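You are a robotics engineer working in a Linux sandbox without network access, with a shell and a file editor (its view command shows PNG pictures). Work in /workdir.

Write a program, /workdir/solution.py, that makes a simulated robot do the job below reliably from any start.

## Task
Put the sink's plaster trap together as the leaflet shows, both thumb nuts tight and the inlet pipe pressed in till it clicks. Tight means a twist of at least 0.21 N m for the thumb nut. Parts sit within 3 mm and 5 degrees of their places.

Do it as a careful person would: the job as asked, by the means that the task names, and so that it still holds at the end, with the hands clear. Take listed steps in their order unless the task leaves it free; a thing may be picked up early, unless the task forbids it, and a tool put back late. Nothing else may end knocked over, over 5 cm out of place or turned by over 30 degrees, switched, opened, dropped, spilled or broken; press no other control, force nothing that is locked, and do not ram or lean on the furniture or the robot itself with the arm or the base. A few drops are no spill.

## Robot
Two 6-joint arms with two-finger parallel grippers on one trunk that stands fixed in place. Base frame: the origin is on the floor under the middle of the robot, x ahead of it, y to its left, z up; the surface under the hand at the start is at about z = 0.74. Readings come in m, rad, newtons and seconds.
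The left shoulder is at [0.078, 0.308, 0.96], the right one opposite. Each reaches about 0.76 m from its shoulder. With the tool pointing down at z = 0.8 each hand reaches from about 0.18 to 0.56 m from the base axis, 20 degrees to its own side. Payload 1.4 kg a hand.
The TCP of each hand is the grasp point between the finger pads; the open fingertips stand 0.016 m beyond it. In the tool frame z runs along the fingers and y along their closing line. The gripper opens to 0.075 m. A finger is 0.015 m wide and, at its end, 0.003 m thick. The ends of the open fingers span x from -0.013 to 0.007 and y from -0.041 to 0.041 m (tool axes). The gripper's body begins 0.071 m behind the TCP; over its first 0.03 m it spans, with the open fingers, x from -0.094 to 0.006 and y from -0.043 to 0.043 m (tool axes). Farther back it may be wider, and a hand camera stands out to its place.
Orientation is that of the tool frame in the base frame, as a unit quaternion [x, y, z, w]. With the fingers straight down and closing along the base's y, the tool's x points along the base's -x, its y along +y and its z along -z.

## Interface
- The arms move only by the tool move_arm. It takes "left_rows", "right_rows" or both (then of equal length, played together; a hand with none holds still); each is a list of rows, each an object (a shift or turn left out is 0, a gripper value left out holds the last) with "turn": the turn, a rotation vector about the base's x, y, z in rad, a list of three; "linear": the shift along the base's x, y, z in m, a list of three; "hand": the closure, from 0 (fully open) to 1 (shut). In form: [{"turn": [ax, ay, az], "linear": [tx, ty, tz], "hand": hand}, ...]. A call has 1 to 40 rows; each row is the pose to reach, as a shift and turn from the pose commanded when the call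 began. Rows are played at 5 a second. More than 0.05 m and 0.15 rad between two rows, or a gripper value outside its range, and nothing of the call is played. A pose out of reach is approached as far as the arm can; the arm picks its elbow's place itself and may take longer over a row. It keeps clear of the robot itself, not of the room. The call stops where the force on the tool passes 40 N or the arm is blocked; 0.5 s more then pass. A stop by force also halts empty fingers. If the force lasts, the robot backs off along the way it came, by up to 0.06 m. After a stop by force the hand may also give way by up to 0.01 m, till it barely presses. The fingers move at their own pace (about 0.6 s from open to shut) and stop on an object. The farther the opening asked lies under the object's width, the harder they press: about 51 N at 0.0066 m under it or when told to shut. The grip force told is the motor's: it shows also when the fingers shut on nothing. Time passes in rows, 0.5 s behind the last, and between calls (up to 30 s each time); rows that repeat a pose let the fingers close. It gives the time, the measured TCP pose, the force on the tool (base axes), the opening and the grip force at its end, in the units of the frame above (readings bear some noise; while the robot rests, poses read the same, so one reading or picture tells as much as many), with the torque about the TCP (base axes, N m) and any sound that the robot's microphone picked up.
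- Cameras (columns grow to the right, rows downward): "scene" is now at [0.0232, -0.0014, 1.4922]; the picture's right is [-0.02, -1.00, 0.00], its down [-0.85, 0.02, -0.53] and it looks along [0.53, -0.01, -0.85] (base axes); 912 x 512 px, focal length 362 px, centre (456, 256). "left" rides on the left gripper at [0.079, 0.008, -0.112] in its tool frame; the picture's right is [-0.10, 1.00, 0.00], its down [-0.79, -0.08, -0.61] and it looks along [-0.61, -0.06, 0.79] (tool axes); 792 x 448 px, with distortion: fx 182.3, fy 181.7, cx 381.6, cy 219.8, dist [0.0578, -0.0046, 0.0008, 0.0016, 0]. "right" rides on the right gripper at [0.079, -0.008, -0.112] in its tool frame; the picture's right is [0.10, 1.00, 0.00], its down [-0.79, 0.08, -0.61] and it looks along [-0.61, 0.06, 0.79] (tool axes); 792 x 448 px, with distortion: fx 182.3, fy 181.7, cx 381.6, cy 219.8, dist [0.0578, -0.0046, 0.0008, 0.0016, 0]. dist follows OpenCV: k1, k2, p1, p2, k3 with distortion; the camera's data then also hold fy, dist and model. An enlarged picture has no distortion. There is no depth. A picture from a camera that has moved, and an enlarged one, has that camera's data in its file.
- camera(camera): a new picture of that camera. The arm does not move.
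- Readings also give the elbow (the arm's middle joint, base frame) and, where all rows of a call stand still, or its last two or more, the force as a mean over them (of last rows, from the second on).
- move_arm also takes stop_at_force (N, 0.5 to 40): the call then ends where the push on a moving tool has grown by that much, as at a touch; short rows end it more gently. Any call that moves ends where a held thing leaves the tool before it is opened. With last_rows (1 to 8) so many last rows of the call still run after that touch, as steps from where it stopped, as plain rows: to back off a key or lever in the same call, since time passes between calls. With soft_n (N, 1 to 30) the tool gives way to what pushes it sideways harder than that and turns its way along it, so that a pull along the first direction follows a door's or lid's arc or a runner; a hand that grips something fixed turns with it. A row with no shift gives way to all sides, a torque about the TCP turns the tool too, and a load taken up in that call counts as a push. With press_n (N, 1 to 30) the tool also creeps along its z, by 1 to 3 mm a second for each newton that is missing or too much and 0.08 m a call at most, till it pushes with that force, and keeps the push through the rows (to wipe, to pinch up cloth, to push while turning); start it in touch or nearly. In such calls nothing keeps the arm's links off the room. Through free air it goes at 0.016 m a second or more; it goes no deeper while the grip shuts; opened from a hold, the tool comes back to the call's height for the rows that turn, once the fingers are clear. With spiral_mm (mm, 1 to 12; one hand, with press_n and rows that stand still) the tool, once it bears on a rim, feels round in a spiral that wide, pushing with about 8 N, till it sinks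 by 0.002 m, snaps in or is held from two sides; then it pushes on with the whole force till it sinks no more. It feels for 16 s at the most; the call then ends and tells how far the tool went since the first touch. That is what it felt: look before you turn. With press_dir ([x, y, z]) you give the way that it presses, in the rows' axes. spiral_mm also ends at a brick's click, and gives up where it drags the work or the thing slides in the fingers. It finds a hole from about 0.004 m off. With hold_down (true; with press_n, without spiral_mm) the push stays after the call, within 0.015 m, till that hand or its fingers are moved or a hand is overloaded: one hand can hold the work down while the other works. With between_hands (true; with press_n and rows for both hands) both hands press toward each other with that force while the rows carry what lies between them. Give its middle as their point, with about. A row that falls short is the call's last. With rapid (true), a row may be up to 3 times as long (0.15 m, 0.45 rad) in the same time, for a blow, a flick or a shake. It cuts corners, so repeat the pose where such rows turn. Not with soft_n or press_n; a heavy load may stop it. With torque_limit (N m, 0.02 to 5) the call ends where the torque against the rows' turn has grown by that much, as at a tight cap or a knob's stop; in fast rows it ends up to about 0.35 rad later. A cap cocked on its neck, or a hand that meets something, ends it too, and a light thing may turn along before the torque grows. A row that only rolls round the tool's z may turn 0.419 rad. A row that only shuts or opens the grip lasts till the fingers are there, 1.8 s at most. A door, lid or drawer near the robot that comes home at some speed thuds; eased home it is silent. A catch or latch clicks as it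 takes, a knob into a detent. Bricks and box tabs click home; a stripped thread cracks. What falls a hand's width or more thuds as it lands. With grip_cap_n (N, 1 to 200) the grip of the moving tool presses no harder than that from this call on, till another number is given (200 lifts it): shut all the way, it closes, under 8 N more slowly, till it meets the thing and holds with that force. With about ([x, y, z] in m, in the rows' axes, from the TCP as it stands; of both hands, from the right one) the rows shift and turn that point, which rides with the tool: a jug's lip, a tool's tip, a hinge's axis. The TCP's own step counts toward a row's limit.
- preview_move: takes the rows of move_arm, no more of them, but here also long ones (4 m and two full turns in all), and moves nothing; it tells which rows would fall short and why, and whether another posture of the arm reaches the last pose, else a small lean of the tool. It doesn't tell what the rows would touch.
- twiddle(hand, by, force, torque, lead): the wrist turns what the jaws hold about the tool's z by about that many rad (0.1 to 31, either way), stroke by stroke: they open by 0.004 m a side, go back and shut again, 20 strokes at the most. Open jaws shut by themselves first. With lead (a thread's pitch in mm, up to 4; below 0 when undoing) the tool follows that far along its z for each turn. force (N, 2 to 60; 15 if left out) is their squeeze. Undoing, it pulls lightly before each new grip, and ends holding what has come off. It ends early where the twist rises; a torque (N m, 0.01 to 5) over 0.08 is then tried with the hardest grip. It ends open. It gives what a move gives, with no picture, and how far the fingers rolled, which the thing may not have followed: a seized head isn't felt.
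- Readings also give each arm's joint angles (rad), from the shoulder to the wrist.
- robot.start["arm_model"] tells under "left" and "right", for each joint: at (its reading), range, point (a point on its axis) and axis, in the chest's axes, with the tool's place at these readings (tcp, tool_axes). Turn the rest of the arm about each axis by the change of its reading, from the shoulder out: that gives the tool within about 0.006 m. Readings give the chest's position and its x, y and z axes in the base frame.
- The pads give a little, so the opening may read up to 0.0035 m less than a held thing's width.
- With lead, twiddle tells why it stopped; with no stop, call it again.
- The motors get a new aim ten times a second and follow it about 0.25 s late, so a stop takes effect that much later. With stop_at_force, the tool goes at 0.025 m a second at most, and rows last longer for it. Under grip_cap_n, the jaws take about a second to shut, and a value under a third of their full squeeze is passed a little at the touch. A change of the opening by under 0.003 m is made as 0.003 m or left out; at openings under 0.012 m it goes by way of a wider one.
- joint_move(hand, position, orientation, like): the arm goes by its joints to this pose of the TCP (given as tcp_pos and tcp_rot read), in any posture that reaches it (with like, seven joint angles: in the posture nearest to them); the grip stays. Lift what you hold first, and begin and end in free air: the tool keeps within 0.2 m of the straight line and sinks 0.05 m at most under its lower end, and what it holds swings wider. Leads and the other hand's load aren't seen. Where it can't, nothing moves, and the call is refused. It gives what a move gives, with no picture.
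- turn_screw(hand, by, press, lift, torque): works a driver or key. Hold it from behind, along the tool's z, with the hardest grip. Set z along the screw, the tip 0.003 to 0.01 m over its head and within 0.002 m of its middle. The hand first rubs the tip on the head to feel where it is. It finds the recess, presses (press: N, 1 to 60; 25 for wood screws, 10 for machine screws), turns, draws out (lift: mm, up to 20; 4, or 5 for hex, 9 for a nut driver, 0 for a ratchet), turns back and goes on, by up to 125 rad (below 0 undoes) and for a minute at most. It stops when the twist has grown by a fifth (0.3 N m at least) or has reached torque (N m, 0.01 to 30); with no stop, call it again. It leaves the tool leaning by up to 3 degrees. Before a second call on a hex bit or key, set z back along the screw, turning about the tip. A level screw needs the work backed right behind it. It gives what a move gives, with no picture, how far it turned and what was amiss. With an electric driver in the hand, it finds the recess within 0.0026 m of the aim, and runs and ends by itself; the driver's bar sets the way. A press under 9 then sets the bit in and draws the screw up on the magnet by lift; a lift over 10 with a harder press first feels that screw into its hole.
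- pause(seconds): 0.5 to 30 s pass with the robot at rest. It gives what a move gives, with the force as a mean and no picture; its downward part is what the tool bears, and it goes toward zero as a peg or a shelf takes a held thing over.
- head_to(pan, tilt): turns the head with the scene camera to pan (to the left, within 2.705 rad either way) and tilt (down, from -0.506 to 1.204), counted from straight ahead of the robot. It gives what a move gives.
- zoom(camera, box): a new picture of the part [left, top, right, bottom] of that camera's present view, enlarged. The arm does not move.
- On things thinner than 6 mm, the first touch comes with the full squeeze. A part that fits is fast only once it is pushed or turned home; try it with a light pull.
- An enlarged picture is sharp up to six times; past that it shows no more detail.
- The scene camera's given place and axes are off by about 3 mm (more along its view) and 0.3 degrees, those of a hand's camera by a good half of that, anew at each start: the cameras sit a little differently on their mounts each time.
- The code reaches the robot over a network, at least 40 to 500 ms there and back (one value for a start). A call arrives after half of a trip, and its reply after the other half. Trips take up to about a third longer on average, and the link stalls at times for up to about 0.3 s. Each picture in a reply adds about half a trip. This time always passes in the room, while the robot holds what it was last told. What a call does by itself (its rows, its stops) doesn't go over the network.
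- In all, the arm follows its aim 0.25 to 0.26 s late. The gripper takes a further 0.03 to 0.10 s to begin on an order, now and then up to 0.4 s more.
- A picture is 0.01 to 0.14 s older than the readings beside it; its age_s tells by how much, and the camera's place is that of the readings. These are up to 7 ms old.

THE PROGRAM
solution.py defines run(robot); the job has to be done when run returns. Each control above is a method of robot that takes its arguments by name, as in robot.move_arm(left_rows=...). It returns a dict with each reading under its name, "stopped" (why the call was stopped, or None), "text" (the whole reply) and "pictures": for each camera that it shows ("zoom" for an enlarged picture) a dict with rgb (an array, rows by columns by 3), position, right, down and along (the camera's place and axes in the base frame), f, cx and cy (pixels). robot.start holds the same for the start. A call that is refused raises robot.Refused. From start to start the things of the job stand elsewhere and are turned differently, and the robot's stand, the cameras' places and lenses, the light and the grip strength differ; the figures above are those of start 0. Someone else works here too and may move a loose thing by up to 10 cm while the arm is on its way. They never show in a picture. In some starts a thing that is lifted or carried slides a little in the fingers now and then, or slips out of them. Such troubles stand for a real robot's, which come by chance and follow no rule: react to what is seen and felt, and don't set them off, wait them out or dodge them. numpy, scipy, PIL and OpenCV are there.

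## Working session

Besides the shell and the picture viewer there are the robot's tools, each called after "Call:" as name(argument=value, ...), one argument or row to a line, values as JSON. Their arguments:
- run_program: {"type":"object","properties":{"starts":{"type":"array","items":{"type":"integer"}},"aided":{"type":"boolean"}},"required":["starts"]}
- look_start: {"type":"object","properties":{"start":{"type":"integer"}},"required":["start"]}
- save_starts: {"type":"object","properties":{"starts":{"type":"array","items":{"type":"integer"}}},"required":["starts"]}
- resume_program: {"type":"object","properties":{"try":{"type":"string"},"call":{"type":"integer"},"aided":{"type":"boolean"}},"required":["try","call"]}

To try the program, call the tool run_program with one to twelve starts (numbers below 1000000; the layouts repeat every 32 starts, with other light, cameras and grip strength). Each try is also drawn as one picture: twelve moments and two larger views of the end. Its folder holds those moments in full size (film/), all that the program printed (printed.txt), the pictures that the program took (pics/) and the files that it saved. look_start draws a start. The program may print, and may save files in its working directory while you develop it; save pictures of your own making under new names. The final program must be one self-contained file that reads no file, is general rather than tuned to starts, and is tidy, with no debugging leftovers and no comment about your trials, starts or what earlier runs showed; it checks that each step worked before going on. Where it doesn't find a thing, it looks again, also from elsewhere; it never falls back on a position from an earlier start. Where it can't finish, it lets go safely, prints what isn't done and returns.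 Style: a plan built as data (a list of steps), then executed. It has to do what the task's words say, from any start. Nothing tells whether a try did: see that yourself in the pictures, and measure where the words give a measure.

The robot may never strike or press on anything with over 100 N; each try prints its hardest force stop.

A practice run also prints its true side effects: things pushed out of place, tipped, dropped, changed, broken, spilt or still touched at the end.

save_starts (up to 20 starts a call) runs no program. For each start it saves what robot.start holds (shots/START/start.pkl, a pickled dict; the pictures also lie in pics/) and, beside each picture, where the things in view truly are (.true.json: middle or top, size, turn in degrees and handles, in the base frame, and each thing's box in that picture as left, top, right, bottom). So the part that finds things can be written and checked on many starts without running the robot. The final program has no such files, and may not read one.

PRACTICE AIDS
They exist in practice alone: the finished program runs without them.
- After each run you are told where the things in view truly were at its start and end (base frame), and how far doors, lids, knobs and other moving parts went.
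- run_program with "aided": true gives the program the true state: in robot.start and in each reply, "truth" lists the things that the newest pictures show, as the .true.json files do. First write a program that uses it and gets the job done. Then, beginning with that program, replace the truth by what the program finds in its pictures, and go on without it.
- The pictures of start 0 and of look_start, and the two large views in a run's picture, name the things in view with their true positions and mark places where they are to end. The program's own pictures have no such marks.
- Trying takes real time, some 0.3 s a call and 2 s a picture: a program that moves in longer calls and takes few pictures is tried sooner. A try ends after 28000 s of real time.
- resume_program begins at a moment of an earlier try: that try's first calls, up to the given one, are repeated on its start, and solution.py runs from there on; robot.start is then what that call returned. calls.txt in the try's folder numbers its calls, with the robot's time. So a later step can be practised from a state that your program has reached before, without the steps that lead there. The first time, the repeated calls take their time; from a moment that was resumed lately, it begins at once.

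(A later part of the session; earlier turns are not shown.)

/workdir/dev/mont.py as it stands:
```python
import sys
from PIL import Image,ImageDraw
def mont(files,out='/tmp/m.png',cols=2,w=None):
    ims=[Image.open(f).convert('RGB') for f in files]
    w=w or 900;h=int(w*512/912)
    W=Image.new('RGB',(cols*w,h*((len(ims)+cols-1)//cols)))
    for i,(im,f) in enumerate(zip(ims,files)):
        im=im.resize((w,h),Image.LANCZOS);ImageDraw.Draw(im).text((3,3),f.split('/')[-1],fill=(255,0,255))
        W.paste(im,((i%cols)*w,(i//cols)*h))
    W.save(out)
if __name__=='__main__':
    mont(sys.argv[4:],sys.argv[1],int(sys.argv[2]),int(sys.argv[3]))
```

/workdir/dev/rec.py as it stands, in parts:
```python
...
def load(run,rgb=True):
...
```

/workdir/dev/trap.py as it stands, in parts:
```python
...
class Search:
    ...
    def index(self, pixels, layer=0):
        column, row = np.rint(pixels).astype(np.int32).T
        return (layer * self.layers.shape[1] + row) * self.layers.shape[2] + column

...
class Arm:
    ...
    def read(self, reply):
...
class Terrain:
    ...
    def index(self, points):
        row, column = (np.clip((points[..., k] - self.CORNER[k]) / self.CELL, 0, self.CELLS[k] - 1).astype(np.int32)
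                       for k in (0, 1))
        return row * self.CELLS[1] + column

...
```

```bash
cd /workdir/dev; cat > tru.py <<'EOF'
"""tru.py run from to name...: true poses at each picture"""
import sys,rec,numpy as np
run=sys.argv[1];lo,hi=int(sys.argv[2]),int(sys.argv[3]);names=sys.argv[4:]
L=rec.load('/workdir/runs/'+run);first=len(open('/workdir/runs/'+run+'/calls.txt').readlines())-(len(L)-1);last={}
for k,(n,kw,r) in enumerate(L):
    if not lo<=k+first<=hi or not r.get('truth'): continue
    T=r['truth'];T=T if isinstance(T,list) else T.get('things',[])
    out=[]
    for t in T:
        if any(x in t['name'] for x in names):
            s='%s (%s) y%s t%s'%(t['name'],' '.join('%.0f'%(1000*c) for c in t.get('centre',t.get('top'))),t.get('yaw'),t.get('tilt'))
            if last.get(t['name'])!=s: out.append(s)
            last[t['name']]=s
    if out: print('#%d'%(k+first),' | '.join(out))
EOF
python3 tru.py 032_start5 0 151 "green" "tank" basket nut; python3 mont.py /tmp/m.jpg 3 640 ../runs/032_start5/ov/o00{59,63,68,78,79,99}.jpg ../runs/032_start5/ov/o0{101,102,144}.jpg
```

```text
#0 trap tank (539 -48 792) y-89.0 t0 | low green weir (450 190 774) y-90.0 t0 | strainer basket (515 -216 778) y-150.0 t0 | thumb nut (571 -292 748) y-43.0 t0 | thumb nut (321 -223 748) y-131.0 t0
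#1 thumb nut (571 -292 748) y-43.0 t0 | thumb nut (321 -223 748) y-131.0 t0
#2 thumb nut (571 -292 748) y-43.0 t0 | thumb nut (321 -223 748) y-131.0 t0
#3 thumb nut (571 -292 748) y-43.0 t0 | thumb nut (321 -223 748) y-131.0 t0
#4 thumb nut (571 -292 748) y-43.0 t0 | thumb nut (321 -223 748) y-131.0 t0
#5 thumb nut (571 -292 748) y-43.0 t0 | thumb nut (321 -223 748) y-131.0 t0
#6 thumb nut (571 -292 748) y-43.0 t0 | thumb nut (321 -223 748) y-131.0 t0
#7 thumb nut (571 -292 748) y-43.0 t0 | thumb nut (321 -223 748) y-131.0 t0
#8 thumb nut (571 -292 748) y-43.0 t0 | thumb nut (321 -223 748) y-131.0 t0
#9 thumb nut (571 -292 748) y-43.0 t0 | thumb nut (321 -223 748) y-131.0 t0
#10 thumb nut (571 -292 748) y-43.0 t0 | thumb nut (321 -223 748) y-131.0 t0
#11 thumb nut (571 -292 748) y-43.0 t0 | thumb nut (321 -223 748) y-131.0 t0
#12 thumb nut (571 -292 748) y-43.0 t0 | thumb nut (321 -223 748) y-131.0 t0
#13 thumb nut (571 -292 748) y-43.0 t0 | thumb nut (321 -223 748) y-131.0 t0
#14 thumb nut (571 -292 748) y-43.0 t0 | thumb nut (321 -223 748) y-131.0 t0
#15 thumb nut (571 -292 748) y-43.0 t0 | thumb nut (321 -223 748) y-131.0 t0
#16 thumb nut (571 -292 748) y-43.0 t0 | thumb nut (321 -223 748) y-131.0 t0
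#17 thumb nut (571 -292 748) y-43.0 t0 | thumb nut (321 -223 748) y-131.0 t0
#18 thumb nut (571 -292 748) y-43.0 t0 | thumb nut (321 -223 748) y-131.0 t0
#19 thumb nut (571 -292 748) y-43.0 t0 | thumb nut (321 -223 748) y-131.0 t0
#20 thumb nut (571 -292 748) y-43.0 t0 | thumb nut (321 -223 748) y-131.0 t0
#21 thumb nut (571 -292 748) y-43.0 t0 | thumb nut (321 -223 748) y-131.0 t0
#22 thumb nut (571 -292 748) y-43.0 t0 | thumb nut (321 -223 748) y-131.0 t0
#23 thumb nut (571 -292 748) y-43.0 t0 | thumb nut (321 -223 748) y-131.0 t0
#24 thumb nut (571 -292 748) y-43.0 t0 | thumb nut (321 -223 748) y-131.0 t0
#25 thumb nut (571 -292 748) y-43.0 t0 | thumb nut (321 -223 748) y-131.0 t0
#26 thumb nut (571 -292 748) y-43.0 t0 | thumb nut (321 -223 748) y-131.0 t0
#27 thumb nut (571 -292 748) y-43.0 t0 | thumb nut (321 -223 748) y-131.0 t0
#28 thumb nut (571 -292 748) y-43.0 t0 | thumb nut (321 -223 748) y-131.0 t0
#29 thumb nut (571 -292 748) y-43.0 t0 | thumb nut (321 -223 748) y-131.0 t0
#30 thumb nut (571 -292 748) y-43.0 t0 | thumb nut (321 -223 748) y-131.0 t0
#31 thumb nut (571 -292 748) y-43.0 t0 | thumb nut (321 -223 748) y-131.0 t0
#32 thumb nut (571 -292 748) y-43.0 t0 | thumb nut (321 -223 748) y-131.0 t0
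#33 thumb nut (571 -292 748) y-43.0 t0 | thumb nut (321 -223 748) y-131.0 t0
#34 thumb nut (571 -292 748) y-43.0 t0 | thumb nut (321 -223 748) y-131.0 t0
#35 thumb nut (571 -292 748) y-43.0 t0 | thumb nut (321 -223 748) y-131.0 t0
#36 thumb nut (571 -292 748) y-43.0 t0 | thumb nut (321 -223 748) y-131.0 t0
#37 thumb nut (571 -292 748) y-43.0 t0 | thumb nut (321 -223 748) y-131.0 t0
#38 thumb nut (571 -292 748) y-43.0 t0 | thumb nut (321 -223 748) y-131.0 t0
#39 thumb nut (571 -292 748) y-43.0 t0 | thumb nut (321 -223 748) y-131.0 t0
#40 thumb nut (571 -292 748) y-43.0 t0 | thumb nut (321 -223 748) y-131.0 t0
#41 thumb nut (571 -292 748) y-43.0 t0 | thumb nut (321 -223 748) y-131.0 t0
#42 thumb nut (571 -292 748) y-43.0 t0 | thumb nut (321 -223 748) y-131.0 t0
#43 thumb nut (571 -292 748) y-43.0 t0 | thumb nut (321 -223 748) y-131.0 t0
#44 thumb nut (571 -292 748) y-43.0 t0 | thumb nut (321 -223 748) y-131.0 t0
#45 strainer basket (515 -217 778) y-150.0 t0 | thumb nut (571 -292 748) y-43.0 t0 | thumb nut (321 -223 748) y-131.0 t0
#46 strainer basket (540 -202 782) y-150.0 t38 | thumb nut (571 -292 748) y-43.0 t0 | thumb nut (321 -223 748) y-131.0 t0
#47 strainer basket (565 -187 763) y-168.0 t87 | thumb nut (571 -292 748) y-43.0 t0 | thumb nut (321 -223 748) y-131.0 t0
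#48 thumb nut (571 -292 748) y-43.0 t0 | thumb nut (321 -223 748) y-131.0 t0
#49 thumb nut (571 -292 748) y-43.0 t0 | thumb nut (321 -223 748) y-131.0 t0
#50 thumb nut (571 -292 748) y-43.0 t0 | thumb nut (321 -223 748) y-131.0 t0
#51 thumb nut (571 -292 748) y-43.0 t0 | thumb nut (321 -223 748) y-131.0 t0
#52 thumb nut (571 -292 748) y-43.0 t0 | thumb nut (321 -223 748) y-131.0 t0
#53 thumb nut (571 -292 748) y-43.0 t0 | thumb nut (321 -223 748) y-131.0 t0
#54 thumb nut (571 -292 748) y-43.0 t0 | thumb nut (321 -223 748) y-131.0 t0
#55 thumb nut (571 -292 748) y-43.0 t0 | thumb nut (321 -223 748) y-131.0 t0
#56 thumb nut (571 -292 748) y-43.0 t0 | thumb nut (321 -223 748) y-131.0 t0
#57 thumb nut (571 -292 748) y-43.0 t0 | thumb nut (321 -223 748) y-131.0 t0
#58 low green weir (447 190 867) y-90.0 t1 | thumb nut (571 -292 748) y-43.0 t0 | thumb nut (321 -223 748) y-131.0 t0
#59 thumb nut (571 -292 748) y-43.0 t0 | thumb nut (321 -223 748) y-131.0 t0
#60 low green weir (541 -85 871) y-87.0 t3 | thumb nut (571 -292 748) y-43.0 t0 | thumb nut (321 -223 748) y-131.0 t0
#61 thumb nut (571 -292 748) y-43.0 t0 | thumb nut (321 -223 748) y-131.0 t0
#62 low green weir (538 -86 850) y-87.0 t3 | thumb nut (571 -292 748) y-43.0 t0 | thumb nut (321 -223 748) y-131.0 t0
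#63 thumb nut (571 -292 748) y-43.0 t0 | thumb nut (321 -223 748) y-131.0 t0
#64 thumb nut (571 -292 748) y-43.0 t0 | thumb nut (321 -223 748) y-131.0 t0
#65 trap tank (539 -49 792) y-89.0 t0 | low green weir (541 -89 843) y-87.0 t2 | thumb nut (571 -292 748) y-43.0 t0 | thumb nut (321 -223 748) y-131.0 t0
#66 low green weir (539 -87 862) y-87.0 t2 | thumb nut (571 -292 748) y-43.0 t0 | thumb nut (321 -223 748) y-131.0 t0
#67 low green weir (539 -88 861) y-87.0 t2 | thumb nut (571 -292 748) y-43.0 t0 | thumb nut (321 -223 748) y-131.0 t0
#68 thumb nut (571 -292 748) y-43.0 t0 | thumb nut (321 -223 748) y-131.0 t0
#69 thumb nut (571 -292 748) y-43.0 t0 | thumb nut (321 -223 748) y-131.0 t0
#70 trap tank (540 -49 792) y-88.0 t0 | low green weir (543 -87 847) y-86.0 t1 | thumb nut (571 -292 748) y-43.0 t0 | thumb nut (321 -223 748) y-131.0 t0
#71 low green weir (539 -88 864) y-86.0 t2 | thumb nut (571 -292 748) y-43.0 t0 | thumb nut (321 -223 748) y-131.0 t0
#72 low green weir (539 -88 861) y-86.0 t2 | thumb nut (571 -292 748) y-43.0 t0 | thumb nut (321 -223 748) y-131.0 t0
#73 thumb nut (571 -292 748) y-43.0 t0 | thumb nut (321 -223 748) y-131.0 t0
#74 thumb nut (571 -292 748) y-43.0 t0 | thumb nut (321 -223 748) y-131.0 t0
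#75 trap tank (541 -50 792) y-88.0 t0 | low green weir (542 -87 845) y-86.0 t2 | thumb nut (571 -292 748) y-43.0 t0 | thumb nut (321 -223 748) y-131.0 t0
#76 low green weir (541 -86 869) y-86.0 t1 | thumb nut (571 -292 748) y-43.0 t0 | thumb nut (321 -223 748) y-131.0 t0
#77 low green weir (541 -87 864) y-86.0 t1 | thumb nut (571 -292 748) y-43.0 t0 | thumb nut (321 -223 748) y-131.0 t0
#78 thumb nut (571 -292 748) y-43.0 t0 | thumb nut (321 -223 748) y-131.0 t0
#79 thumb nut (571 -292 748) y-43.0 t0 | thumb nut (321 -223 748) y-131.0 t0
#80 trap tank (540 -50 792) y-88.0 t0 | low green weir (541 -88 845) y-86.0 t2 | thumb nut (571 -292 748) y-43.0 t0 | thumb nut (321 -223 748) y-131.0 t0
#81 low green weir (541 -88 872) y-86.0 t2 | thumb nut (571 -292 748) y-43.0 t0 | thumb nut (321 -223 748) y-131.0 t0
#82 low green weir (538 -86 903) y-86.0 t1 | thumb nut (571 -292 748) y-43.0 t0 | thumb nut (321 -223 748) y-131.0 t0
#83 low green weir (228 486 988) y-38.0 t32 | thumb nut (571 -292 748) y-43.0 t0 | thumb nut (321 -223 748) y-131.0 t0
#84 thumb nut (571 -292 748) y-43.0 t0 | thumb nut (321 -223 748) y-131.0 t0
#85 low green weir (540 -87 871) y-87.0 t5 | thumb nut (571 -292 748) y-43.0 t0 | thumb nut (321 -223 748) y-131.0 t0
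#86 thumb nut (571 -292 748) y-43.0 t0 | thumb nut (321 -223 748) y-131.0 t0
#87 low green weir (539 -86 848) y-86.0 t6 | thumb nut (571 -292 748) y-43.0 t0 | thumb nut (321 -223 748) y-131.0 t0
#88 thumb nut (571 -292 748) y-43.0 t0 | thumb nut (321 -223 748) y-131.0 t0
#89 thumb nut (571 -292 748) y-43.0 t0 | thumb nut (321 -223 748) y-131.0 t0
#90 low green weir (543 -90 841) y-86.0 t4 | thumb nut (571 -292 748) y-43.0 t0 | thumb nut (321 -223 748) y-131.0 t0
#91 low green weir (540 -87 864) y-86.0 t5 | thumb nut (571 -292 748) y-43.0 t0 | thumb nut (321 -223 748) y-131.0 t0
#92 low green weir (539 -88 856) y-86.0 t5 | thumb nut (571 -292 748) y-43.0 t0 | thumb nut (321 -223 748) y-131.0 t0
#93 thumb nut (571 -292 748) y-43.0 t0 | thumb nut (321 -223 748) y-131.0 t0
#94 thumb nut (571 -292 748) y-43.0 t0 | thumb nut (321 -223 748) y-131.0 t0
#95 trap tank (542 -51 792) y-87.0 t0 | low green weir (546 -91 836) y-86.0 t4 | thumb nut (571 -292 748) y-43.0 t0 | thumb nut (321 -223 748) y-131.0 t0
#96 trap tank (544 -51 792) y-86.0 t0 | low green weir (547 -91 821) y-86.0 t4 | thumb nut (571 -292 748) y-43.0 t0 | thumb nut (321 -223 748) y-131.0 t0
#97 low green weir (547 -91 772) y-86.0 t0 | thumb nut (571 -292 748) y-43.0 t0 | thumb nut (321 -223 748) y-131.0 t0
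#98 thumb nut (571 -292 748) y-43.0 t0 | thumb nut (321 -223 748) y-131.0 t0
#99 thumb nut (571 -292 748) y-43.0 t0 | thumb nut (321 -223 748) y-131.0 t0
#100 thumb nut (571 -292 748) y-43.0 t0 | thumb nut (321 -223 748) y-131.0 t0
#101 thumb nut (571 -292 748) y-43.0 t0 | thumb nut (321 -223 748) y-131.0 t0
#102 thumb nut (571 -292 748) y-43.0 t0 | thumb nut (321 -223 748) y-131.0 t0
#103 thumb nut (571 -292 748) y-43.0 t0 | thumb nut (321 -223 748) y-131.0 t0
#104 thumb nut (571 -292 748) y-43.0 t0 | thumb nut (321 -223 748) y-131.0 t0
#105 thumb nut (571 -292 748) y-43.0 t0 | thumb nut (321 -223 748) y-131.0 t0
#106 thumb nut (571 -292 748) y-43.0 t0 | thumb nut (321 -223 748) y-131.0 t0
#107 thumb nut (571 -292 748) y-43.0 t0 | thumb nut (321 -223 748) y-131.0 t0
#108 thumb nut (571 -292 748) y-43.0 t0 | thumb nut (321 -223 748) y-131.0 t0
#109 thumb nut (571 -292 748) y-43.0 t0 | thumb nut (321 -223 748) y-131.0 t0
#110 thumb nut (571 -292 748) y-43.0 t0 | thumb nut (321 -223 748) y-131.0 t0
#111 thumb nut (571 -292 748) y-43.0 t0 | thumb nut (321 -223 748) y-131.0 t0
#112 thumb nut (571 -292 748) y-43.0 t0 | thumb nut (321 -223 748) y-131.0 t0
#113 thumb nut (571 -292 748) y-43.0 t0 | thumb nut (321 -223 748) y-131.0 t0
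#114 thumb nut (571 -292 748) y-43.0 t0 | thumb nut (321 -223 748) y-131.0 t0
#115 thumb nut (571 -292 748) y-43.0 t0 | thumb nut (321 -223 748) y-131.0 t0
#116 thumb nut (571 -292 748) y-43.0 t0 | thumb nut (321 -223 748) y-131.0 t0
#117 thumb nut (571 -292 748) y-43.0 t0 | thumb nut (321 -223 748) y-131.0 t0
#118 thumb nut (571 -292 748) y-43.0 t0 | thumb nut (321 -223 748) y-131.0 t0
#119 thumb nut (571 -292 748) y-43.0 t0 | thumb nut (321 -223 748) y-131.0 t0
#120 thumb nut (571 -292 748) y-43.0 t0 | thumb nut (321 -223 748) y-131.0 t0
#121 thumb nut (571 -292 748) y-43.0 t0 | thumb nut (321 -223 748) y-131.0 t0
#122 thumb nut (571 -292 748) y-43.0 t0 | thumb nut (321 -223 748) y-131.0 t0
#123 thumb nut (571 -292 748) y-43.0 t0 | thumb nut (321 -223 748) y-131.0 t0
#124 thumb nut (571 -292 748) y-43.0 t0 | thumb nut (321 -223 748) y-131.0 t0
#125 thumb nut (571 -292 748) y-43.0 t0 | thumb nut (321 -223 748) y-131.0 t0
#126 thumb nut (571 -292 748) y-43.0 t0 | thumb nut (321 -223 748) y-131.0 t0
#127 thumb nut (571 -292 748) y-43.0 t0 | thumb nut (321 -223 748) y-131.0 t0
#128 thumb nut (571 -292 748) y-43.0 t0 | thumb nut (321 -223 748) y-131.0 t0
#129 thumb nut (571 -292 748) y-43.0 t0 | thumb nut (321 -223 748) y-131.0 t0
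#130 thumb nut (571 -292 748) y-43.0 t0 | thumb nut (321 -223 748) y-131.0 t0
#131 thumb nut (571 -292 748) y-43.0 t0 | thumb nut (321 -223 748) y-131.0 t0
#132 thumb nut (571 -292 748) y-43.0 t0 | thumb nut (321 -223 748) y-131.0 t0
#133 thumb nut (571 -292 748) y-43.0 t0 | thumb nut (321 -223 748) y-131.0 t0
#134 thumb nut (571 -292 748) y-43.0 t0 | thumb nut (321 -223 748) y-131.0 t0
#135 thumb nut (571 -292 748) y-43.0 t0 | thumb nut (321 -223 748) y-131.0 t0
#136 thumb nut (571 -292 748) y-43.0 t0 | thumb nut (321 -223 748) y-131.0 t0
#137 thumb nut (571 -292 748) y-43.0 t0 | thumb nut (321 -223 748) y-131.0 t0
#138 low green weir (547 -92 772) y-86.0 t0 | thumb nut (571 -292 748) y-43.0 t0 | thumb nut (321 -223 748) y-131.0 t0
#139 thumb nut (571 -292 748) y-43.0 t0 | thumb nut (321 -223 748) y-131.0 t0
#140 thumb nut (571 -292 748) y-43.0 t0 | thumb nut (321 -223 748) y-131.0 t0
#141 thumb nut (571 -292 748) y-43.0 t0 | thumb nut (321 -223 748) y-131.0 t0
#142 thumb nut (571 -292 748) y-43.0 t0 | thumb nut (321 -223 748) y-131.0 t0
#143 thumb nut (571 -292 748) y-43.0 t0 | thumb nut (321 -223 748) y-131.0 t0
#144 thumb nut (571 -292 748) y-43.0 t0 | thumb nut (321 -223 748) y-131.0 t0
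#145 thumb nut (571 -292 748) y-43.0 t0 | thumb nut (321 -223 748) y-131.0 t0
#146 thumb nut (571 -292 748) y-43.0 t0 | thumb nut (321 -223 748) y-131.0 t0
#147 thumb nut (571 -292 748) y-43.0 t0 | thumb nut (321 -223 748) y-131.0 t0
#148 thumb nut (571 -292 748) y-43.0 t0 | thumb nut (321 -223 748) y-131.0 t0
#149 thumb nut (571 -292 748) y-43.0 t0 | thumb nut (321 -223 748) y-131.0 t0
#150 thumb nut (571 -292 748) y-43.0 t0 | thumb nut (321 -223 748) y-131.0 t0
#151 thumb nut (571 -292 748) y-43.0 t0 | thumb nut (321 -223 748) y-131.0 t0
```

View /tmp/m.jpg

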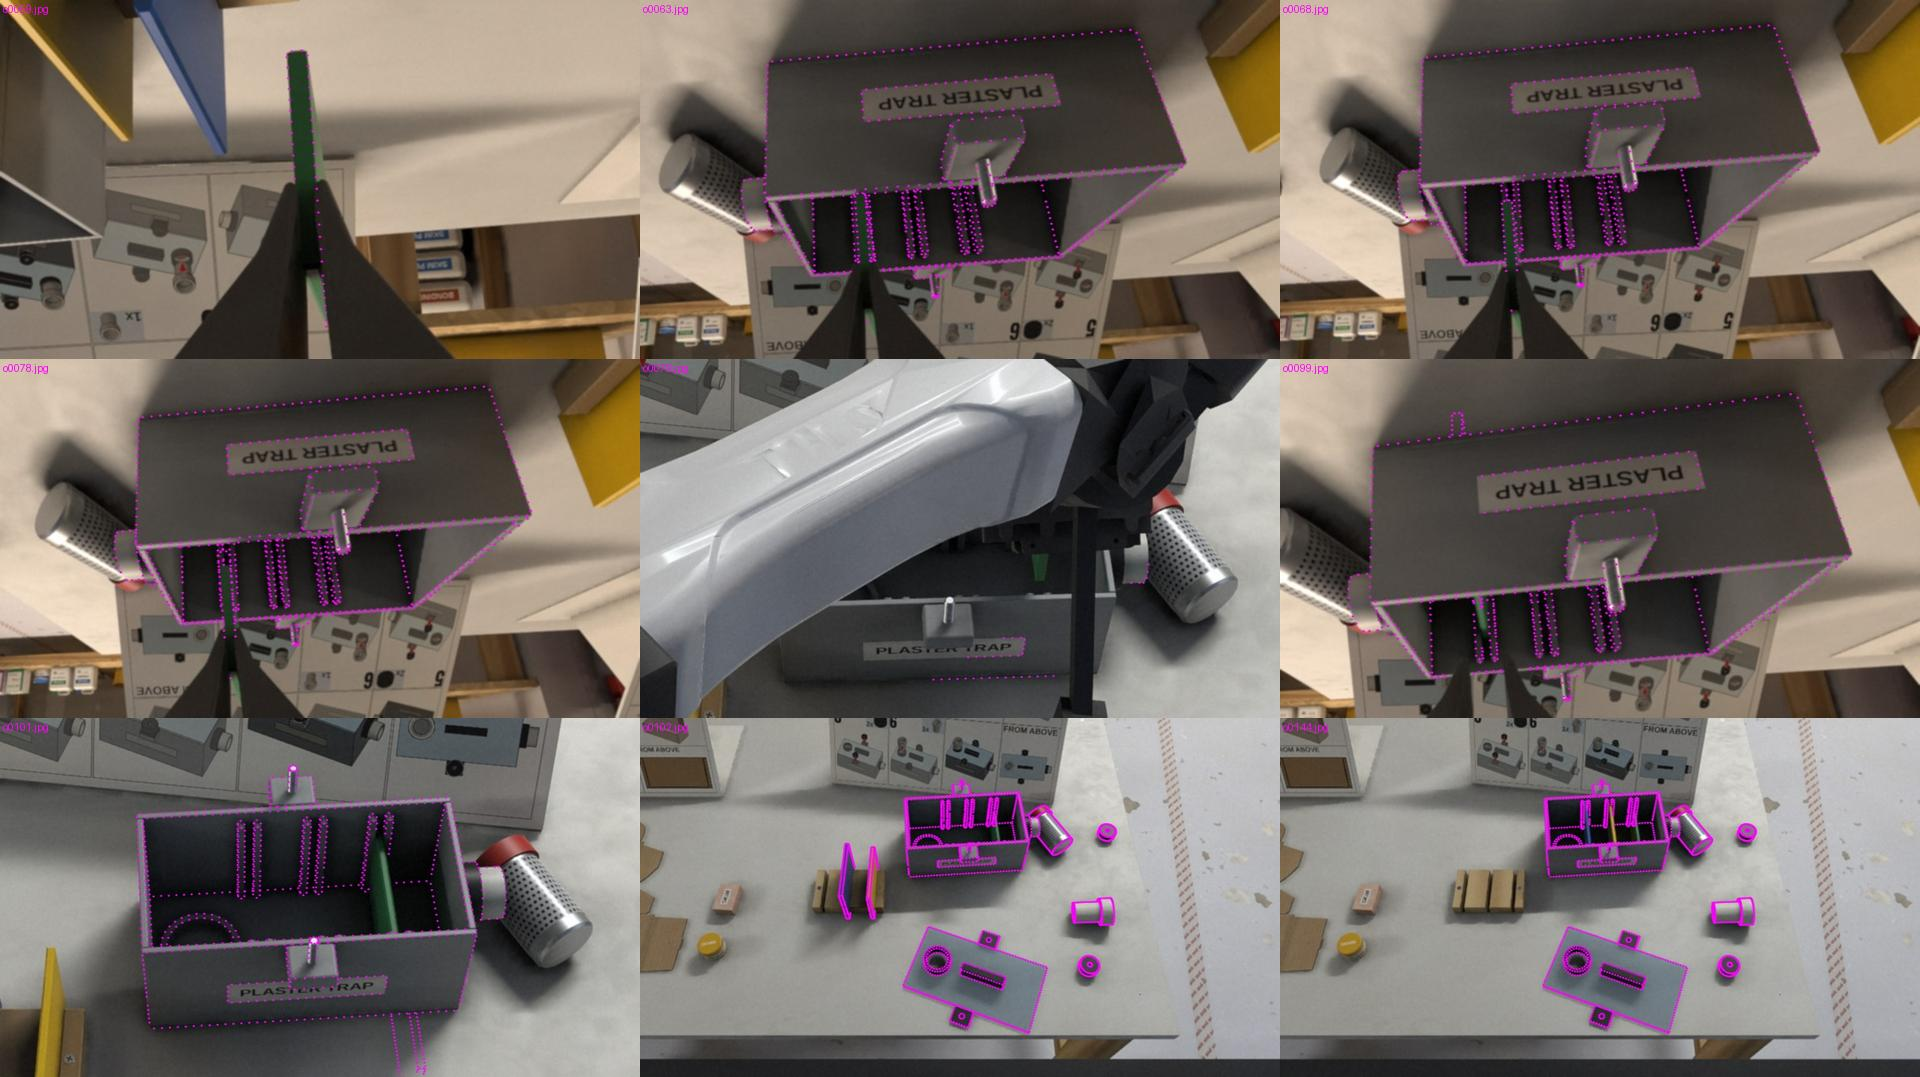

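```bash
cd /workdir/dev; python3 - <<'EOF'
import re
s=open('tru.py').read()
s=s.replace("if last.get(t['name'])!=s: out.append(s)\n            last[t['name']]=s","key=t['name']+str([u for u in T if u['name']==t['name']].index(t))\n            if last.get(key)!=s: out.append(s)\n            last[key]=s")
open('tru.py','w').write(s)
EOF
grep -l "left the tool" ../runs/*/log.txt; python3 lg.py 032_start10 0 128 -b | cut -c1-190; python3 tru.py 032_start10 0 110 lid; echo; python3 lg.py 032_start2 106 135 -v | cut -c1-190 | grep -v "known\| scene "; python3 tru.py 032_start2 106 140 green
```

```text
../runs/032_start10/log.txt
../runs/032_start2/log.txt
../runs/032_start5/log.txt
== 032_start10
ck 19  HOP left lid take(365.0 -21.1 765.1 y-90.2 t0.0) spare 62 -> spot (335.0 315.0 740.0 y90.0 t0.0) spare 86
slide #37 l at [362.4 -19.7 809.9] err [0. 0. 0.] F [-0.5 -0.3 -2.3] w 0.0 STOP stopped in row 6 (left hand): the held thing left the tool; the commanded pose is now the measured one
TROUBLE lift the lid is not in the fingers
Trying again: the lid is not in the fingers.
ck 40  HOP left lid take(359.8 -17.0 765.1 y-90.0 t0.0) spare 68 -> spot (335.0 315.0 740.0 y-90.0 t0.0) spare 83
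ck 57  HOP right tank take(499.0 -38.7 825.9 y-0.5 t20.0) spare 58 -> spot (380.0 0.0 740.0 y-120.5 t0.0) spare 37
ck 78  HOP left green weir take(491.9 236.7 799.8 y-0.1 t20.0) spare 134 -> seat (359.6 -48.8 744.0 y-119.9 t0.0) spare 64
off green weir [1.2 2.8 0.9] False
ck 107  HOP right green weir take(358.4 -47.3 801.1 y-30.8 t9.6) spare 76 -> seat (359.8 -48.6 743.7 y-119.9 t0.3) spare 72
off green weir [1.1 0.5 1.2] True
DONE slide the green weir into its slots #128 21:34:46 cpu 45
ck 128  
#0 trap lid (367 -18 753) y-90.0 t0
#37 trap lid (362 -14 753) y-90.0 t0
#49 trap lid (360 -14 753) y-90.0 t0
#50 trap lid (360 -14 796) y-90.0 t0
#52 trap lid (336 314 802) y-90.0 t0
#54 trap lid (351 325 770) y-90.0 t9
#55 trap lid (353 325 770) y-90.0 t9
#56 trap lid (343 324 768) y-87.0 t11
#88 brown mailer right lid wing (559 560 741) yNone tNone

== 032_start2
off blue weir [0.9 -1.6 0.6] True
DONE slide the blue weir into its slots #106 21:34:25 cpu 37
WITHDRAW
CHECKPOINT 106
STOCK
HOP left lid take(474.5 136.9 765.0 y-0.2 t0.1) q[19. 64. 54. 60. 89. 18.] spare 33 -> spot (460.0 140.0 740.0 y90.0 t0.0) q[22. 51. 80. 47. 90. -68.] spare 85
 TAKE
 go #108 l at [476.4 136.2 812.1] err [1.9 -0.6 2. ] F [-8.7 3. -0.3] w 35.1
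 . #109 left lid: sup 0.56 shown 0.89 d [-1.2 0.9 -0.9] r 0.1
 slide #110 l at [475.8 135.8 787.5] err [1.5 -1.2 2.6] F [3.1 -0.6 0.6] w 35.1
 . #111 left lid: sup 0.57 shown 0.77 d [-0.4 -0.2 -0.1] r 0.1
 slide #112 l at [475.3 136.1 768. ] err [1. -0.7 3. ] F [0.2 0.3 1.1] w 35.1
 slide #113 l at [474.5 136.3 764.2] err [0.1 -0.5 -0.8] F [0.1 0.6 1. ] w 35.1
 grip #114 l at [474. 136.7 763.5] err [-0.4 -0.1 -1.5] F [-4.2 2.1 0.4] w 13.7
 LIFT
 slide #115 l at [471.2 138. 805.1] err [-3. 1.1 -9.7] F [3.1 -0.4 -3.1] w 13.7
 . #116 left lid: sup 0.61 shown 0.64 d [-0.2 -0.4 0.3] r 0.5
 SET_DOWN
 go #117 l at [455.7 173.9 805.3] err [-4.2 -1.1 -8.2] F [2.7 -1.2 -2.6] w 13.7
 . #118 left lid: sup 0.61 shown 0.59 d [0.9 -0.3 0.2] r 0.1
 slide #119 l at [459.1 173. 763.7] err [-0.8 -2. 1.9] F [-1.2 0.4 1. ] w 13.7
 RELEASE
 grip #120 l at [459. 173.2 763.4] err [-0.9 -1.7 1.6] F [-1.7 0.9 1.3] w 23.5
 slide #121 l at [460. 173.2 809.3] err [0.1 -1.8 -2.5] F [-0.8 1.3 -2. ] w 23.5
go #122 l at [173.9 467.3 1042.5] err [-0.8 1.9 2. ] F [2.4 0.7 1.3] w 23.5
WITHDRAW
CHECKPOINT 122
STOCK
HOP left green weir skew 48 take(720.6 46.2 796.9 y-41.1 t69.0) q[16. 82. 36. -7. 66. -10.] spare 10 -> seat (277.4 -26.8 789.7 y179.8 t0.1) q[31. 18. 149. -41. 36. -31.] spare 57
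 TAKE
 go #124 l at [722.4 46.8 850.4] err [1.7 0.6 8.5] F [-7. 2. 0.9] w 44.5
 . #125 left green weir: sup 0.49 shown 0.81 d [1.2 1.5 1.6] r 0.1
 . #125 left green weir: sup 0.53 shown 0.82 d [3.4 -1.1 1.3] r 1.0
 slide #126 l at [722.9 45.5 827.2] err [2. -1. 9.9] F [-0.4 0.6 0.3] w 44.5
 . #127 left green weir: sup 0.59 shown 0.78 d [1.9 -0.2 0.1] r 0.5
 slide #128 l at [722.9 47.2 793.2] err [1.5 0.6 -3.8] F [-4.2 1. 2.3] w 44.5
 slide #129 l at [722.7 46.3 793.9] err [1.7 0. -2.8] F [4.2 -1.9 -0.5] w 44.5
 grip #130 l at [719.1 43.4 794.1] err [-2.1 -3. -2.7] F [-1.7 2.9 1.5] w 14.5
 LIFT
 slide #131 l at [724.8 47.7 868.1] err [0. 0. 0.] F [-0.5 -1. -0.3] w 0.0 STOP stopped in row 7 (left hand): the held thing left the tool; the commanded pose is now the measured one
 TROUBLE lift the green weir is not in the fingers
Trying again: the green weir is not in the fingers.
WITHDRAW
 grip #132 l at [724.8 47.9 868.2] err [-0. 0.2 0.1] F [-0.3 0.8 -0.4] w 12.0
 slide #133 l at [724.5 47. 919.3] err [-0.5 -0.9 1. ] F [4.4 -0.6 -0.2] w 12.0
 go #134 l at [175. 466.1 1040.9] err [0.6 0.4 0.5] F [1.1 1.4 1.1] w 12.0
CHECKPOINT 134
STOCK
#106 low green weir (740 0 774) y180.0 t0
#130 low green weir (740 -4 774) y-179.0 t1
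#131 low green weir (742 -11 774) y-180.0 t6
```

```bash
cd /workdir/dev; python3 lg.py 032_start11 25 135 -v | grep -E "HOP|grip|TROUBLE|slide|left|go #" | grep -v "known" | cut -c1-170 | head -100; python3 tru.py 032_start11 25 140 weir pipe; grep -h "HOP.*weir" ../runs/032_start{2,6}/log.txt | cut -c1-130;  grep -n "WEIR_HEIGHTS\|RACK_FLOOR" ../src/b_shapes.py | head -3; sed -n '/^def weir_shape/,/^def nut_shape/p;/^def rack_shape/,/^def leaf/p' ../src/b_shapes.py
```

```text
 . #25 left tank: sup 0.50 shown 1.00 d [-1.3 -1.6 3.6] r 0.5
go #26 l at [169. 466.9 1037.4] err [0.8 -0.2 -2.4] F [1.1 -0.3 -1.3] w 40.0
 go #27 r at [447. -111.7 936.2] err [-1.1 0.1 -2.1] F [-5.3 -1.7 -2.6] w 40.0
 go #29 r at [397.2 -67.4 924.6] err [-1.5 -1.1 -2.6] F [3.7 1.4 1. ] w 40.0
go #31 r at [197.8 -459.5 1040.3] err [-0.1 2.6 -0.1] F [1.7 -0.1 -0.3] w 40.0
HOP right tank take(480.0 -137.5 826.5 y94.5 t9.9) q[23. 44. 77. 55. 80. -72.] spare 79 -> spot (380.0 -90.0 740.0 y-175.5 t0.0) q[25. 24. 109. 41. 80. -69.] spare 139
 go #32 r at [482.4 -135.6 870.5] err [2.4 1.9 -1.1] F [-8.3 -3.4 -0.7] w 49.0
 slide #34 r at [477.7 -137.1 846.6] err [-2.3 0.4 0.2] F [-4.2 -1.6 1.5] w 49.0
 slide #36 r at [479.6 -137.2 827.1] err [-0.4 0.4 0.6] F [0.1 0.9 1.4] w 49.0
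 grip #37 r at [480.1 -137.2 827.1] err [0.1 0.4 0.6] F [2.3 1.8 3.6] w 27.6
 slide #38 r at [480.3 -138.4 828.2] err [0.3 -0.7 -1.2] F [-0.5 -0.4 -3.3] w 27.6
 slide #39 r at [386.8 -162.3 827.8] err [1.3 -1.2 -2. ] F [4.3 2.4 -0.4] w 27.6
 slide #40 r at [386.3 -162.4 826.8] err [0.7 -1.6 -0.2] F [0. -1.6 2.8] w 27.6
 grip #41 r at [386.3 -162.4 826.9] err [0.7 -1.6 -0.1] F [-0.2 -1.1 0.5] w 37.6
 slide #42 r at [387.2 -161. 871.3] err [1.6 -0.1 -0.8] F [-0.2 0.7 -2.2] w 37.6
go #43 r at [196.6 -466.4 1044.7] err [-1.4 -5.3 5.4] F [0.8 0.6 -0.4] w 37.6
HOP left yellow weir skew 33 take(652.1 47.4 808.7 y-57.0 t57.0) q[16. 72. 44. 13. 56. -26.] spare 19 -> seat (369.7 -93.5 789.0 y-176.3 t0.0) q[36. 29. 113. -8. 49. -34.
 go #45 l at [657.2 46.7 864.1] err [5.1 -0.7 10.4] F [-6.8 2.4 0.3] w 45.0
 . #46 left yellow weir: sup 0.56 shown 0.86 d [6.6 2.1 0.9] r 0.5
 slide #47 l at [658.4 49.4 841. ] err [5.7 1.2 12.4] F [-9.4 1.2 0.8] w 45.0
 . #48 left yellow weir: sup 0.54 shown 0.85 d [3.6 2.2 0.6] r 0.3
 slide #49 l at [659. 51.2 810.7] err [5.8 2.3 2.1] F [-2.5 -0.2 1.6] w 45.0
 TROUBLE take the fingers do not get round the yellow weir
 grip #50 l at [660. 52. 805.3] err [6.4 2.5 -3.3] F [-1.1 0.3 1.3] w 57.0
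 slide #51 l at [658.1 54.4 857.9] err [3.9 3.5 -0.8] F [6.9 -1.5 -0.6] w 57.0
 go #52 l at [157.2 472. 1034.7] err [-2. -0.5 -2.6] F [-0.1 -1. -1.2] w 57.0
HOP left yellow weir skew 39 take(651.8 46.9 808.6 y-51.1 t57.0) q[17. 72. 44. 11. 62. -21.] spare 19 -> seat (369.8 -93.5 789.0 y-176.3 t0.1) q[36. 30. 110. -6. 49. -34.
 go #54 l at [652.1 47.2 860.1] err [0.2 0.3 6.5] F [-7.9 2.7 0.5] w 45.0
 . #55 left yellow weir: sup 0.57 shown 0.82 d [1.1 1.1 -1.4] r 0.1
 slide #56 l at [654.1 45.6 837.5] err [2.2 -1.6 9.2] F [1. -0.3 1.2] w 45.0
 . #57 left yellow weir: sup 0.58 shown 0.82 d [1. -0.6 -0.3] r 0.4
 slide #58 l at [655.3 47. 807.5] err [3.1 -0.1 -0.9] F [-5.7 1.9 2.5] w 45.0
 grip #59 l at [653.6 45.4 808.3] err [1.3 -1.9 0.1] F [-1. 3.3 2.3] w 14.0
 slide #60 l at [648.2 45.2 886.6] err [-4.5 -2.4 -21.3] F [9.9 -1.8 0.5] w 3.6
 . #61 left yellow weir: sup 0.77 shown 0.73 d [3.7 -7.5 2.8] r 3.6
 go #62 l at [366. -44.4 915.7] err [-0.9 -2.3 5.3] F [-3.1 1.1 1.5] w 3.6 in tank (14.0 3.4 115.2 y-0.7 t1.2)
 . #63 left yellow weir: sup 0.22 shown 0.77 d [0.2 0.5 0.1] r 0.2
 . #63 left yellow weir: sup 0.38 shown 0.81 d [-1.3 3.7 -4. ] r 5.4
 . #63 left tank: sup 0.12 shown 0.91 d [1.9 -4.7 5.8] r 0.5
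 . #63 left tank: sup 0.58 shown 0.93 d [6.5 -10. 11.7] r 1.7
 slide #64 l at [371.1 -49.5 893.3] err [0.9 -0.4 -0.5] F [0.5 0.3 1.5] w 3.6 in tank (11.0 1.7 93.8 y0.1 t0.2)
 . #65 left yellow weir: sup 0.74 shown 0.77 d [-0.3 2.6 -3.4] r 2.2
 . #65 left tank: sup 0.14 shown 0.84 d [-1.1 0.5 -1.7] r 0.3
 . #65 left tank: sup 0.56 shown 0.82 d [-6.4 6.2 -6.4] r 1.0
 slide #68 l at [370.1 -45.2 893.1] err [2.3 -1.3 -2.9] F [-0.1 0.4 -2.3] w 3.6 in tank (11.8 1.6 91.9 y-0.1 t0.5)
 slide #69 l at [369.6 -45.2 891.2] err [1.6 -1.5 -0.9] F [0.7 -0.2 1. ] w 3.6 in tank (11.9 1.6 90.0 y-0.2 t0.1)
 . #70 left yellow weir: sup 0.72 shown 0.76 d [0.6 0.6 -0.7] r 0.1
 . #70 left tank: sup 0.56 shown 0.86 d [-1.7 -3.5 -0.5] r 0.3
 slide #73 l at [369.4 -46.9 892.9] err [2.3 0.7 -1.8] F [2.3 -1.6 -3. ] w 3.6 in tank (12.1 0.1 92.7 y0.2 t0.8)
 slide #74 l at [370.5 -46.7 891. ] err [2.8 0.1 0. ] F [0.6 0.6 2. ] w 3.6 in tank (10.4 0.2 91.0 y0.1 t0.1)
 . #75 left yellow weir: sup 0.73 shown 0.76 d [0.2 0.4 -0.2] r 0.1
 . #75 left tank: sup 0.56 shown 0.84 d [0.3 0.6 -0.6] r 0.0
 slide #78 l at [370. -48.3 891.8] err [2.3 -1.4 -2.4] F [2.4 -1.4 -2.9] w 3.6 in tank (11.4 1.9 92.4 y0.1 t0.5)
 slide #79 l at [368.6 -46.1 886.5] err [0.8 0.7 -4. ] F [0.3 -0.4 1.2] w 3.6 in tank (12.4 -0.9 86.8 y-0.1 t0.3)
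 . #80 left yellow weir: sup 0.71 shown 0.74 d [0.3 0.3 -0.4] r 0.1
 . #80 left tank: sup 0.57 shown 0.86 d [-0.8 -2.9 -0.2] r 0.3
 slide #83 l at [369. -48.5 846.3] err [1.1 -0.3 0.2] F [-0.6 -1. 1.1] w 3.6 in tank (12.5 0.5 46.9 y-0.1 t0.3)
 grip #84 l at [369.3 -48.7 846.5] err [1.4 -0.5 0.3] F [-0.3 0.1 1.2] w 13.6
 slide #85 l at [370.3 -48.6 872.9] err [2.6 -0.2 -3.1] F [-0.2 -1.1 -1.5] w 13.6
 . #86 left tank: sup 0.55 shown 0.91 d [1. -0.8 -0.2] r 0.2
 . #86 left yellow weir: sup 0.66 shown 0.17 d [0.1 0. 0.3] r 1.5
go #87 l at [163.6 473. 1036.8] err [1.9 3.5 2.3] F [1.6 0.2 -1.6] w 13.6
DONE slide the yellow weir into its slots #88 21:34:25 cpu 29
HOP left blue weir skew 45 take(696.2 46.2 814.0 y-44.9 t69.0) q[15. 77. 41. -6. 62. -12.] spare 15 -> seat (411.6 -93.7 774.0 y-175.7 t0.1) q[30. 38. 110. -25. 39. -28.]
 go #90 l at [696.7 45.5 866. ] err [0.5 -0.7 7. ] F [-2.7 1.1 0.5] w 44.8
 . #91 left blue weir: sup 0.42 shown 0.70 d [-2.4 3.1 -3.2] r 3.8
 . #91 left blue weir: sup 0.52 shown 0.75 d [3.5 -5. -4.4] r 5.1
 TROUBLE slide the left arm does not reach the place
Trying again: the left arm does not reach the place.
 grip #92 l at [699.8 45.6 870.7] err [0.5 -1.3 7.4] F [-3.9 1.8 1.8] w 56.8
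 slide #93 l at [697.4 45.4 901.8] err [-0.9 -1.3 -9.8] F [3.2 -0.8 -1.2] w 56.8
 go #94 l at [160.1 464. 1038.4] err [1.4 -0.8 2.6] F [2.1 1.4 1. ] w 56.8
HOP left blue weir skew 45 take(696.3 46.3 814.0 y-43.4 t68.5) q[15. 78. 38. -4. 62. -12.] spare 12 -> seat (411.6 -93.8 773.9 y-175.7 t0.2) q[29. 38. 110. -25. 39. -28.]
 go #96 l at [696.8 46.8 862.2] err [0.5 0.5 3.1] F [-3.7 1.1 0.2] w 44.8
 . #97 left blue weir: sup 0.69 shown 0.72 d [-1.1 4.4 -3.4] r 3.7
 slide #98 l at [700. 46.3 838.5] err [3.6 -1.5 5.6] F [-4.4 1.5 1.7] w 44.8
 . #99 left blue weir: sup 0.67 shown 0.82 d [2.4 3.7 -2.5] r 2.0
 slide #100 l at [699.5 48.3 809. ] err [2.3 0.1 -3.4] F [2.2 -0.6 0.7] w 44.8
 slide #101 l at [697. 48.9 805.2] err [-0.2 1.6 -7.8] F [-4.9 1.2 0.3] w 44.8
 TROUBLE take the fingers do not get round the blue weir
 grip #102 l at [697.8 49.2 805.8] err [0.6 1. -6.6] F [1.7 -0.9 0.6] w 56.8
 slide #103 l at [697.4 50.8 850.8] err [0.1 1.3 -10.7] F [2.4 0.1 -0.7] w 56.8
 go #104 l at [158.3 471.8 1040.7] err [2.7 4.1 1.8] F [1.7 0.3 1. ] w 56.8
HOP left blue weir skew 51 take(696.4 45.7 813.7 y-35.6 t67.5) q[16. 78. 40. -5. 68. -8.] spare 14 -> seat (411.6 -93.8 773.8 y-175.7 t0.2) q[29. 39. 109. -26. 39. -28.] 
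 go #106 l at [694.5 45.4 859. ] err [-1.9 -0.3 0.3] F [-6.7 2.4 0.5] w 44.8
 . #107 left blue weir: sup 0.69 shown 0.74 d [-2.5 2.5 -3.8] r 2.2
 slide #108 l at [695.3 45.3 834.6] err [-0.8 -0.9 1.6] F [-1. 0.9 0.8] w 44.8
 . #109 left blue weir: sup 0.70 shown 0.80 d [0.9 1.9 -1.8] r 1.2
 slide #110 l at [697.3 47.5 817.4] err [0.6 1. 4.7] F [-1.4 0.3 2.4] w 44.8
 slide #111 l at [697.2 47.3 809.4] err [0.4 1. -3.6] F [-2.7 -0.1 1.1] w 44.8
 grip #112 l at [699.5 50.1 811.6] err [2.8 3.4 -0.9] F [-1.3 0.6 1.8] w 0.0
 TROUBLE take the fingers miss the blue weir
 grip #113 l at [699.8 50.5 812.1] err [3.1 3.7 -0.4] F [-0.5 0.4 1.3] w 12.0
 slide #114 l at [696. 52.9 851. ] err [-0.6 5.4 -10.8] F [0.3 -0.3 -2.3] w 12.0
 go #115 l at [158.6 469.7 1040.1] err [2.7 3.3 0.9] F [1.9 1.3 0.7] w 12.0
HOP left blue weir skew 42 take(684.3 46.5 813.4 y-43.4 t67.5) q[15. 78. 39. -2. 58. -13.] spare 13 -> seat (411.7 -93.9 773.8 y-175.7 t0.2) q[29. 39. 109. -26. 39. -29.]
 go #117 l at [686.1 47.2 864.8] err [1.8 0.7 6.5] F [-0.1 1.2 1.2] w 45.0
 . #118 left blue weir: sup 0.27 shown 0.71 d [0.9 3.8 -4.2] r 1.0
 . #118 left blue weir: sup 0.24 shown 0.70 d [6.6 2.6 -5.6] r 1.3
 . #118 left blue weir: sup 0.25 shown 0.75 d [9.9 -8.6 -6.3] r 1.5
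#25 tall blue weir (700 0 784) y180.0 t0 | middle yellow weir (660 0 779) y180.0 t0 | low green weir (740 0 774) y180.0 t0 | inlet pipe (444 86 759) y-105.0 t83
#39 inlet pipe (414 91 760) y176.0 t83
#59 middle yellow weir (660 -1 779) y-179.0 t1
#60 tall blue weir (703 0 784) y-180.0 t6 | middle yellow weir (688 -4 891) y-143.0 t3
#61 tall blue weir (703 0 784) y180.0 t6 | middle yellow weir (678 -1 872) y-143.0 t1
#62 middle yellow weir (352 -78 854) y-176.0 t6
#63 middle yellow weir (359 -84 862) y-176.0 t5
#64 middle yellow weir (379 -103 869) y-176.0 t2
#67 middle yellow weir (377 -98 852) y-176.0 t1
#68 middle yellow weir (375 -96 863) y-176.0 t0
#69 middle yellow weir (375 -95 861) y-176.0 t0
#72 middle yellow weir (380 -104 856) y-175.0 t2
#73 middle yellow weir (373 -98 864) y-175.0 t1
#74 middle yellow weir (374 -98 863) y-175.0 t0
#77 middle yellow weir (379 -100 852) y-175.0 t1
#78 middle yellow weir (376 -97 864) y-175.0 t1
#79 middle yellow weir (375 -95 859) y-175.0 t0
#80 middle yellow weir (374 -95 859) y-175.0 t0
#82 middle yellow weir (373 -99 842) y-176.0 t0
#83 middle yellow weir (373 -99 820) y-176.0 t0
#84 middle yellow weir (373 -100 777) y-175.0 t0
#112 tall blue weir (697 -5 784) y180.0 t6
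#113 tall blue weir (697 -4 784) y180.0 t6
#114 tall blue weir (697 -2 784) y-180.0 t6
#115 tall blue weir (697 0 784) y180.0 t6
#130 tall blue weir (703 -12 784) y-180.0 t6
HOP left yellow weir skew 21 take(645.2 47.8 804.4 y-68.4 t66.0) q[ 13.  71.  52.   4.  41. -31.] spare 30 -> seat (319.9 -30.5 78
HOP left blue weir skew 27 take(683.8 47.8 813.9 y-62.5 t69.0) q[ 12.  78.  39.   2.  44. -23.] spare 13 -> seat (363.7 -29.9 774.
HOP left green weir skew 48 take(720.6 46.2 796.9 y-41.1 t69.0) q[ 16.  82.  36.  -7.  66. -10.] spare 10 -> seat (277.4 -26.8 789
HOP left yellow weir skew 21 take(649.6 47.3 804.8 y-68.7 t63.0) q[ 12.  68.  55.   8.  42. -34.] spare 34 -> seat (323.0 -66.0 78
HOP left blue weir skew 27 take(688.3 47.2 814.3 y-62.9 t66.0) q[ 12.  75.  43.   6.  45. -27.] spare 17 -> seat (362.9 -57.1 774.
HOP left green weir skew 39 take(726.2 46.4 796.9 y-50.8 t69.0) q[ 13.  82.  35.  -3.  55. -16.] spare 9 -> seat (283.3 -77.0 789.
128:WEIR_HEIGHTS = {"blue": 76, "yellow": 66, "green": 56}
130:FLOOR, RIM, STUD_TOP, STUD_Y, INLET_X, RACK_FLOOR = 4, 84, 104, 64, -62, 6
157:    height = WEIR_HEIGHTS[colour]
def weir_shape(colour):
    """Origin under the middle, x across the plate."""
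    height = WEIR_HEIGHTS[colour]
    s = Shape(3, (0, 0, height / 2), 2)
    s.box((-2.5, 2.5), (-47, 47), (0, height))
    s.mark(colour, product((0,), (-40, -20, 0, 20, 40), (height - 1, height - 10, height - 25)))
    return s


def rack_shape():
def rack_shape():
    s = Shape(4, (0, 0, 10), 2)
    s = Shape(4, (0, 0, 10), 2)
    for x in ((-56, -43.1), (-36.9, -3.1), (3.1, 36.9), (43.1, 56)):
    for x in ((-56, -43.1), (-36.9, -3.1), (3.1, 36.9), (43.1, 56)):
        s.box(x, (-35.5, 35.5), (0, 21))
        s.box(x, (-35.5, 35.5), (0, 21))
    return s
    return s




def basket_shape():
def basket_shape():
    s = Shape(2.5, (0, 0, 38), ROUND)
    s = Shape(2.5, (0, 0, 38), ROUND)
    s.tube((0, 0, 0), 2, 63, 21, rims=(0,))
    s.tube((0, 0, 0), 2, 63, 21, rims=(0,))
    s.tube((0, 0, 63), 2, 13, 24, 18, mouths=(1,))
    s.tube((0, 0, 63), 2, 13, 24, 18, mouths=(1,))
    s.mark("red", ring_of(21, 75, 12))
    s.mark("red", ring_of(21, 75, 12))
    return s
    return s




def lid_shape():
def lid_shape():
    """Origin under the middle, with the axes of the tank that it closes."""
    """Origin under the middle, with the axes of the tank that it closes."""
    s = Shape(4, (0, 0, 8))
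    s = Shape(4, (0, 0, 8))
    s.box((-97, 97), (-52, 52), (0, LID_THICKNESS))
    s.box((-97, 97), (-52, 52), (0, LID_THICKNESS))
    for side in (-1, 1):
    for side in (-1, 1):
        s.box((-14, 14), (side * 52, side * 76), (0, LID_THICKNESS))
        s.box((-14, 14), (side * 52, side * 76), (0, LID_THICKNESS))
        s.circle((0, side * STUD_Y, LID_THICKNESS), 2, 3.8)
        s.circle((0, side * STUD_Y, LID_THICKNESS), 2, 3.8)
    s.box((-23, 43), (-6.2, 6.2), (LID_THICKNESS, 25.7))
    s.box((-23, 43), (-6.2, 6.2), (LID_THICKNESS, 25.7))
    s.tube((INLET_X, 0, LID_THICKNESS), 2, COLLAR_TOP - LID_THICKNESS, 20.4, 16.5, mouths=(0, 1))
    s.tube((INLET_X, 0, LID_THICKNESS), 2, COLLAR_TOP - LID_THICKNESS, 20.4, 16.5, mouths=(0, 1))
    s.mark("dark", [(x, 0, 16) for x in (-15, 0, 15, 35)] + ring_of(18.5, 14, 4, INLET_X)
    s.mark("dark", [(x, 0, 16) for x in (-15, 0, 15, 35)] + ring_of(18.5, 14, 4, INLET_X)
           + list(product((-8, 8), (-66, 66), (LID_THICKNESS,))))
           + list(product((-8, 8), (-66, 66), (LID_THICKNESS,))))
    s.mark("pale", product((-80, -35, 35, 80), (-40, 40), (LID_THICKNESS,)))
    s.mark("pale", product((-80, -35, 35, 80), (-40, 40), (LID_THICKNESS,)))
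    return s
    return s




def nut_shape():
def nut_shape():
    s = Shape(1.5, (0, 0, NUT_HEIGHT / 2), ROUND)
    s.tube((0, 0, 0), 2, 4, 8, 3.3, rims=())
    s.tube((0, 0, 4), 2, NUT_HEIGHT - 4, 14, 3.3, mouths=(1,))
    s.mark("dark", ring_of(8, 4) + [(0, 0, 0)])
    return s


def pipe_shape():
    """Origin in the middle of the narrow end, z towards the wide end."""
    s = Shape(2.5, (0, 0, 29), ROUND)
    s.tube((0, 0, 0), 2, 40, 16, 13.4, mouths=(0,))
    s.tube((0, 0, 40), 2, 18, 21, 17.5, mouths=(1,))
    s.mark("pale", ring_of(8, 22, 4) + ring_of(8, 34, 4))
    return s


LEAFLET_LEAN = 29 * DEG


def leaflet_shape():
```

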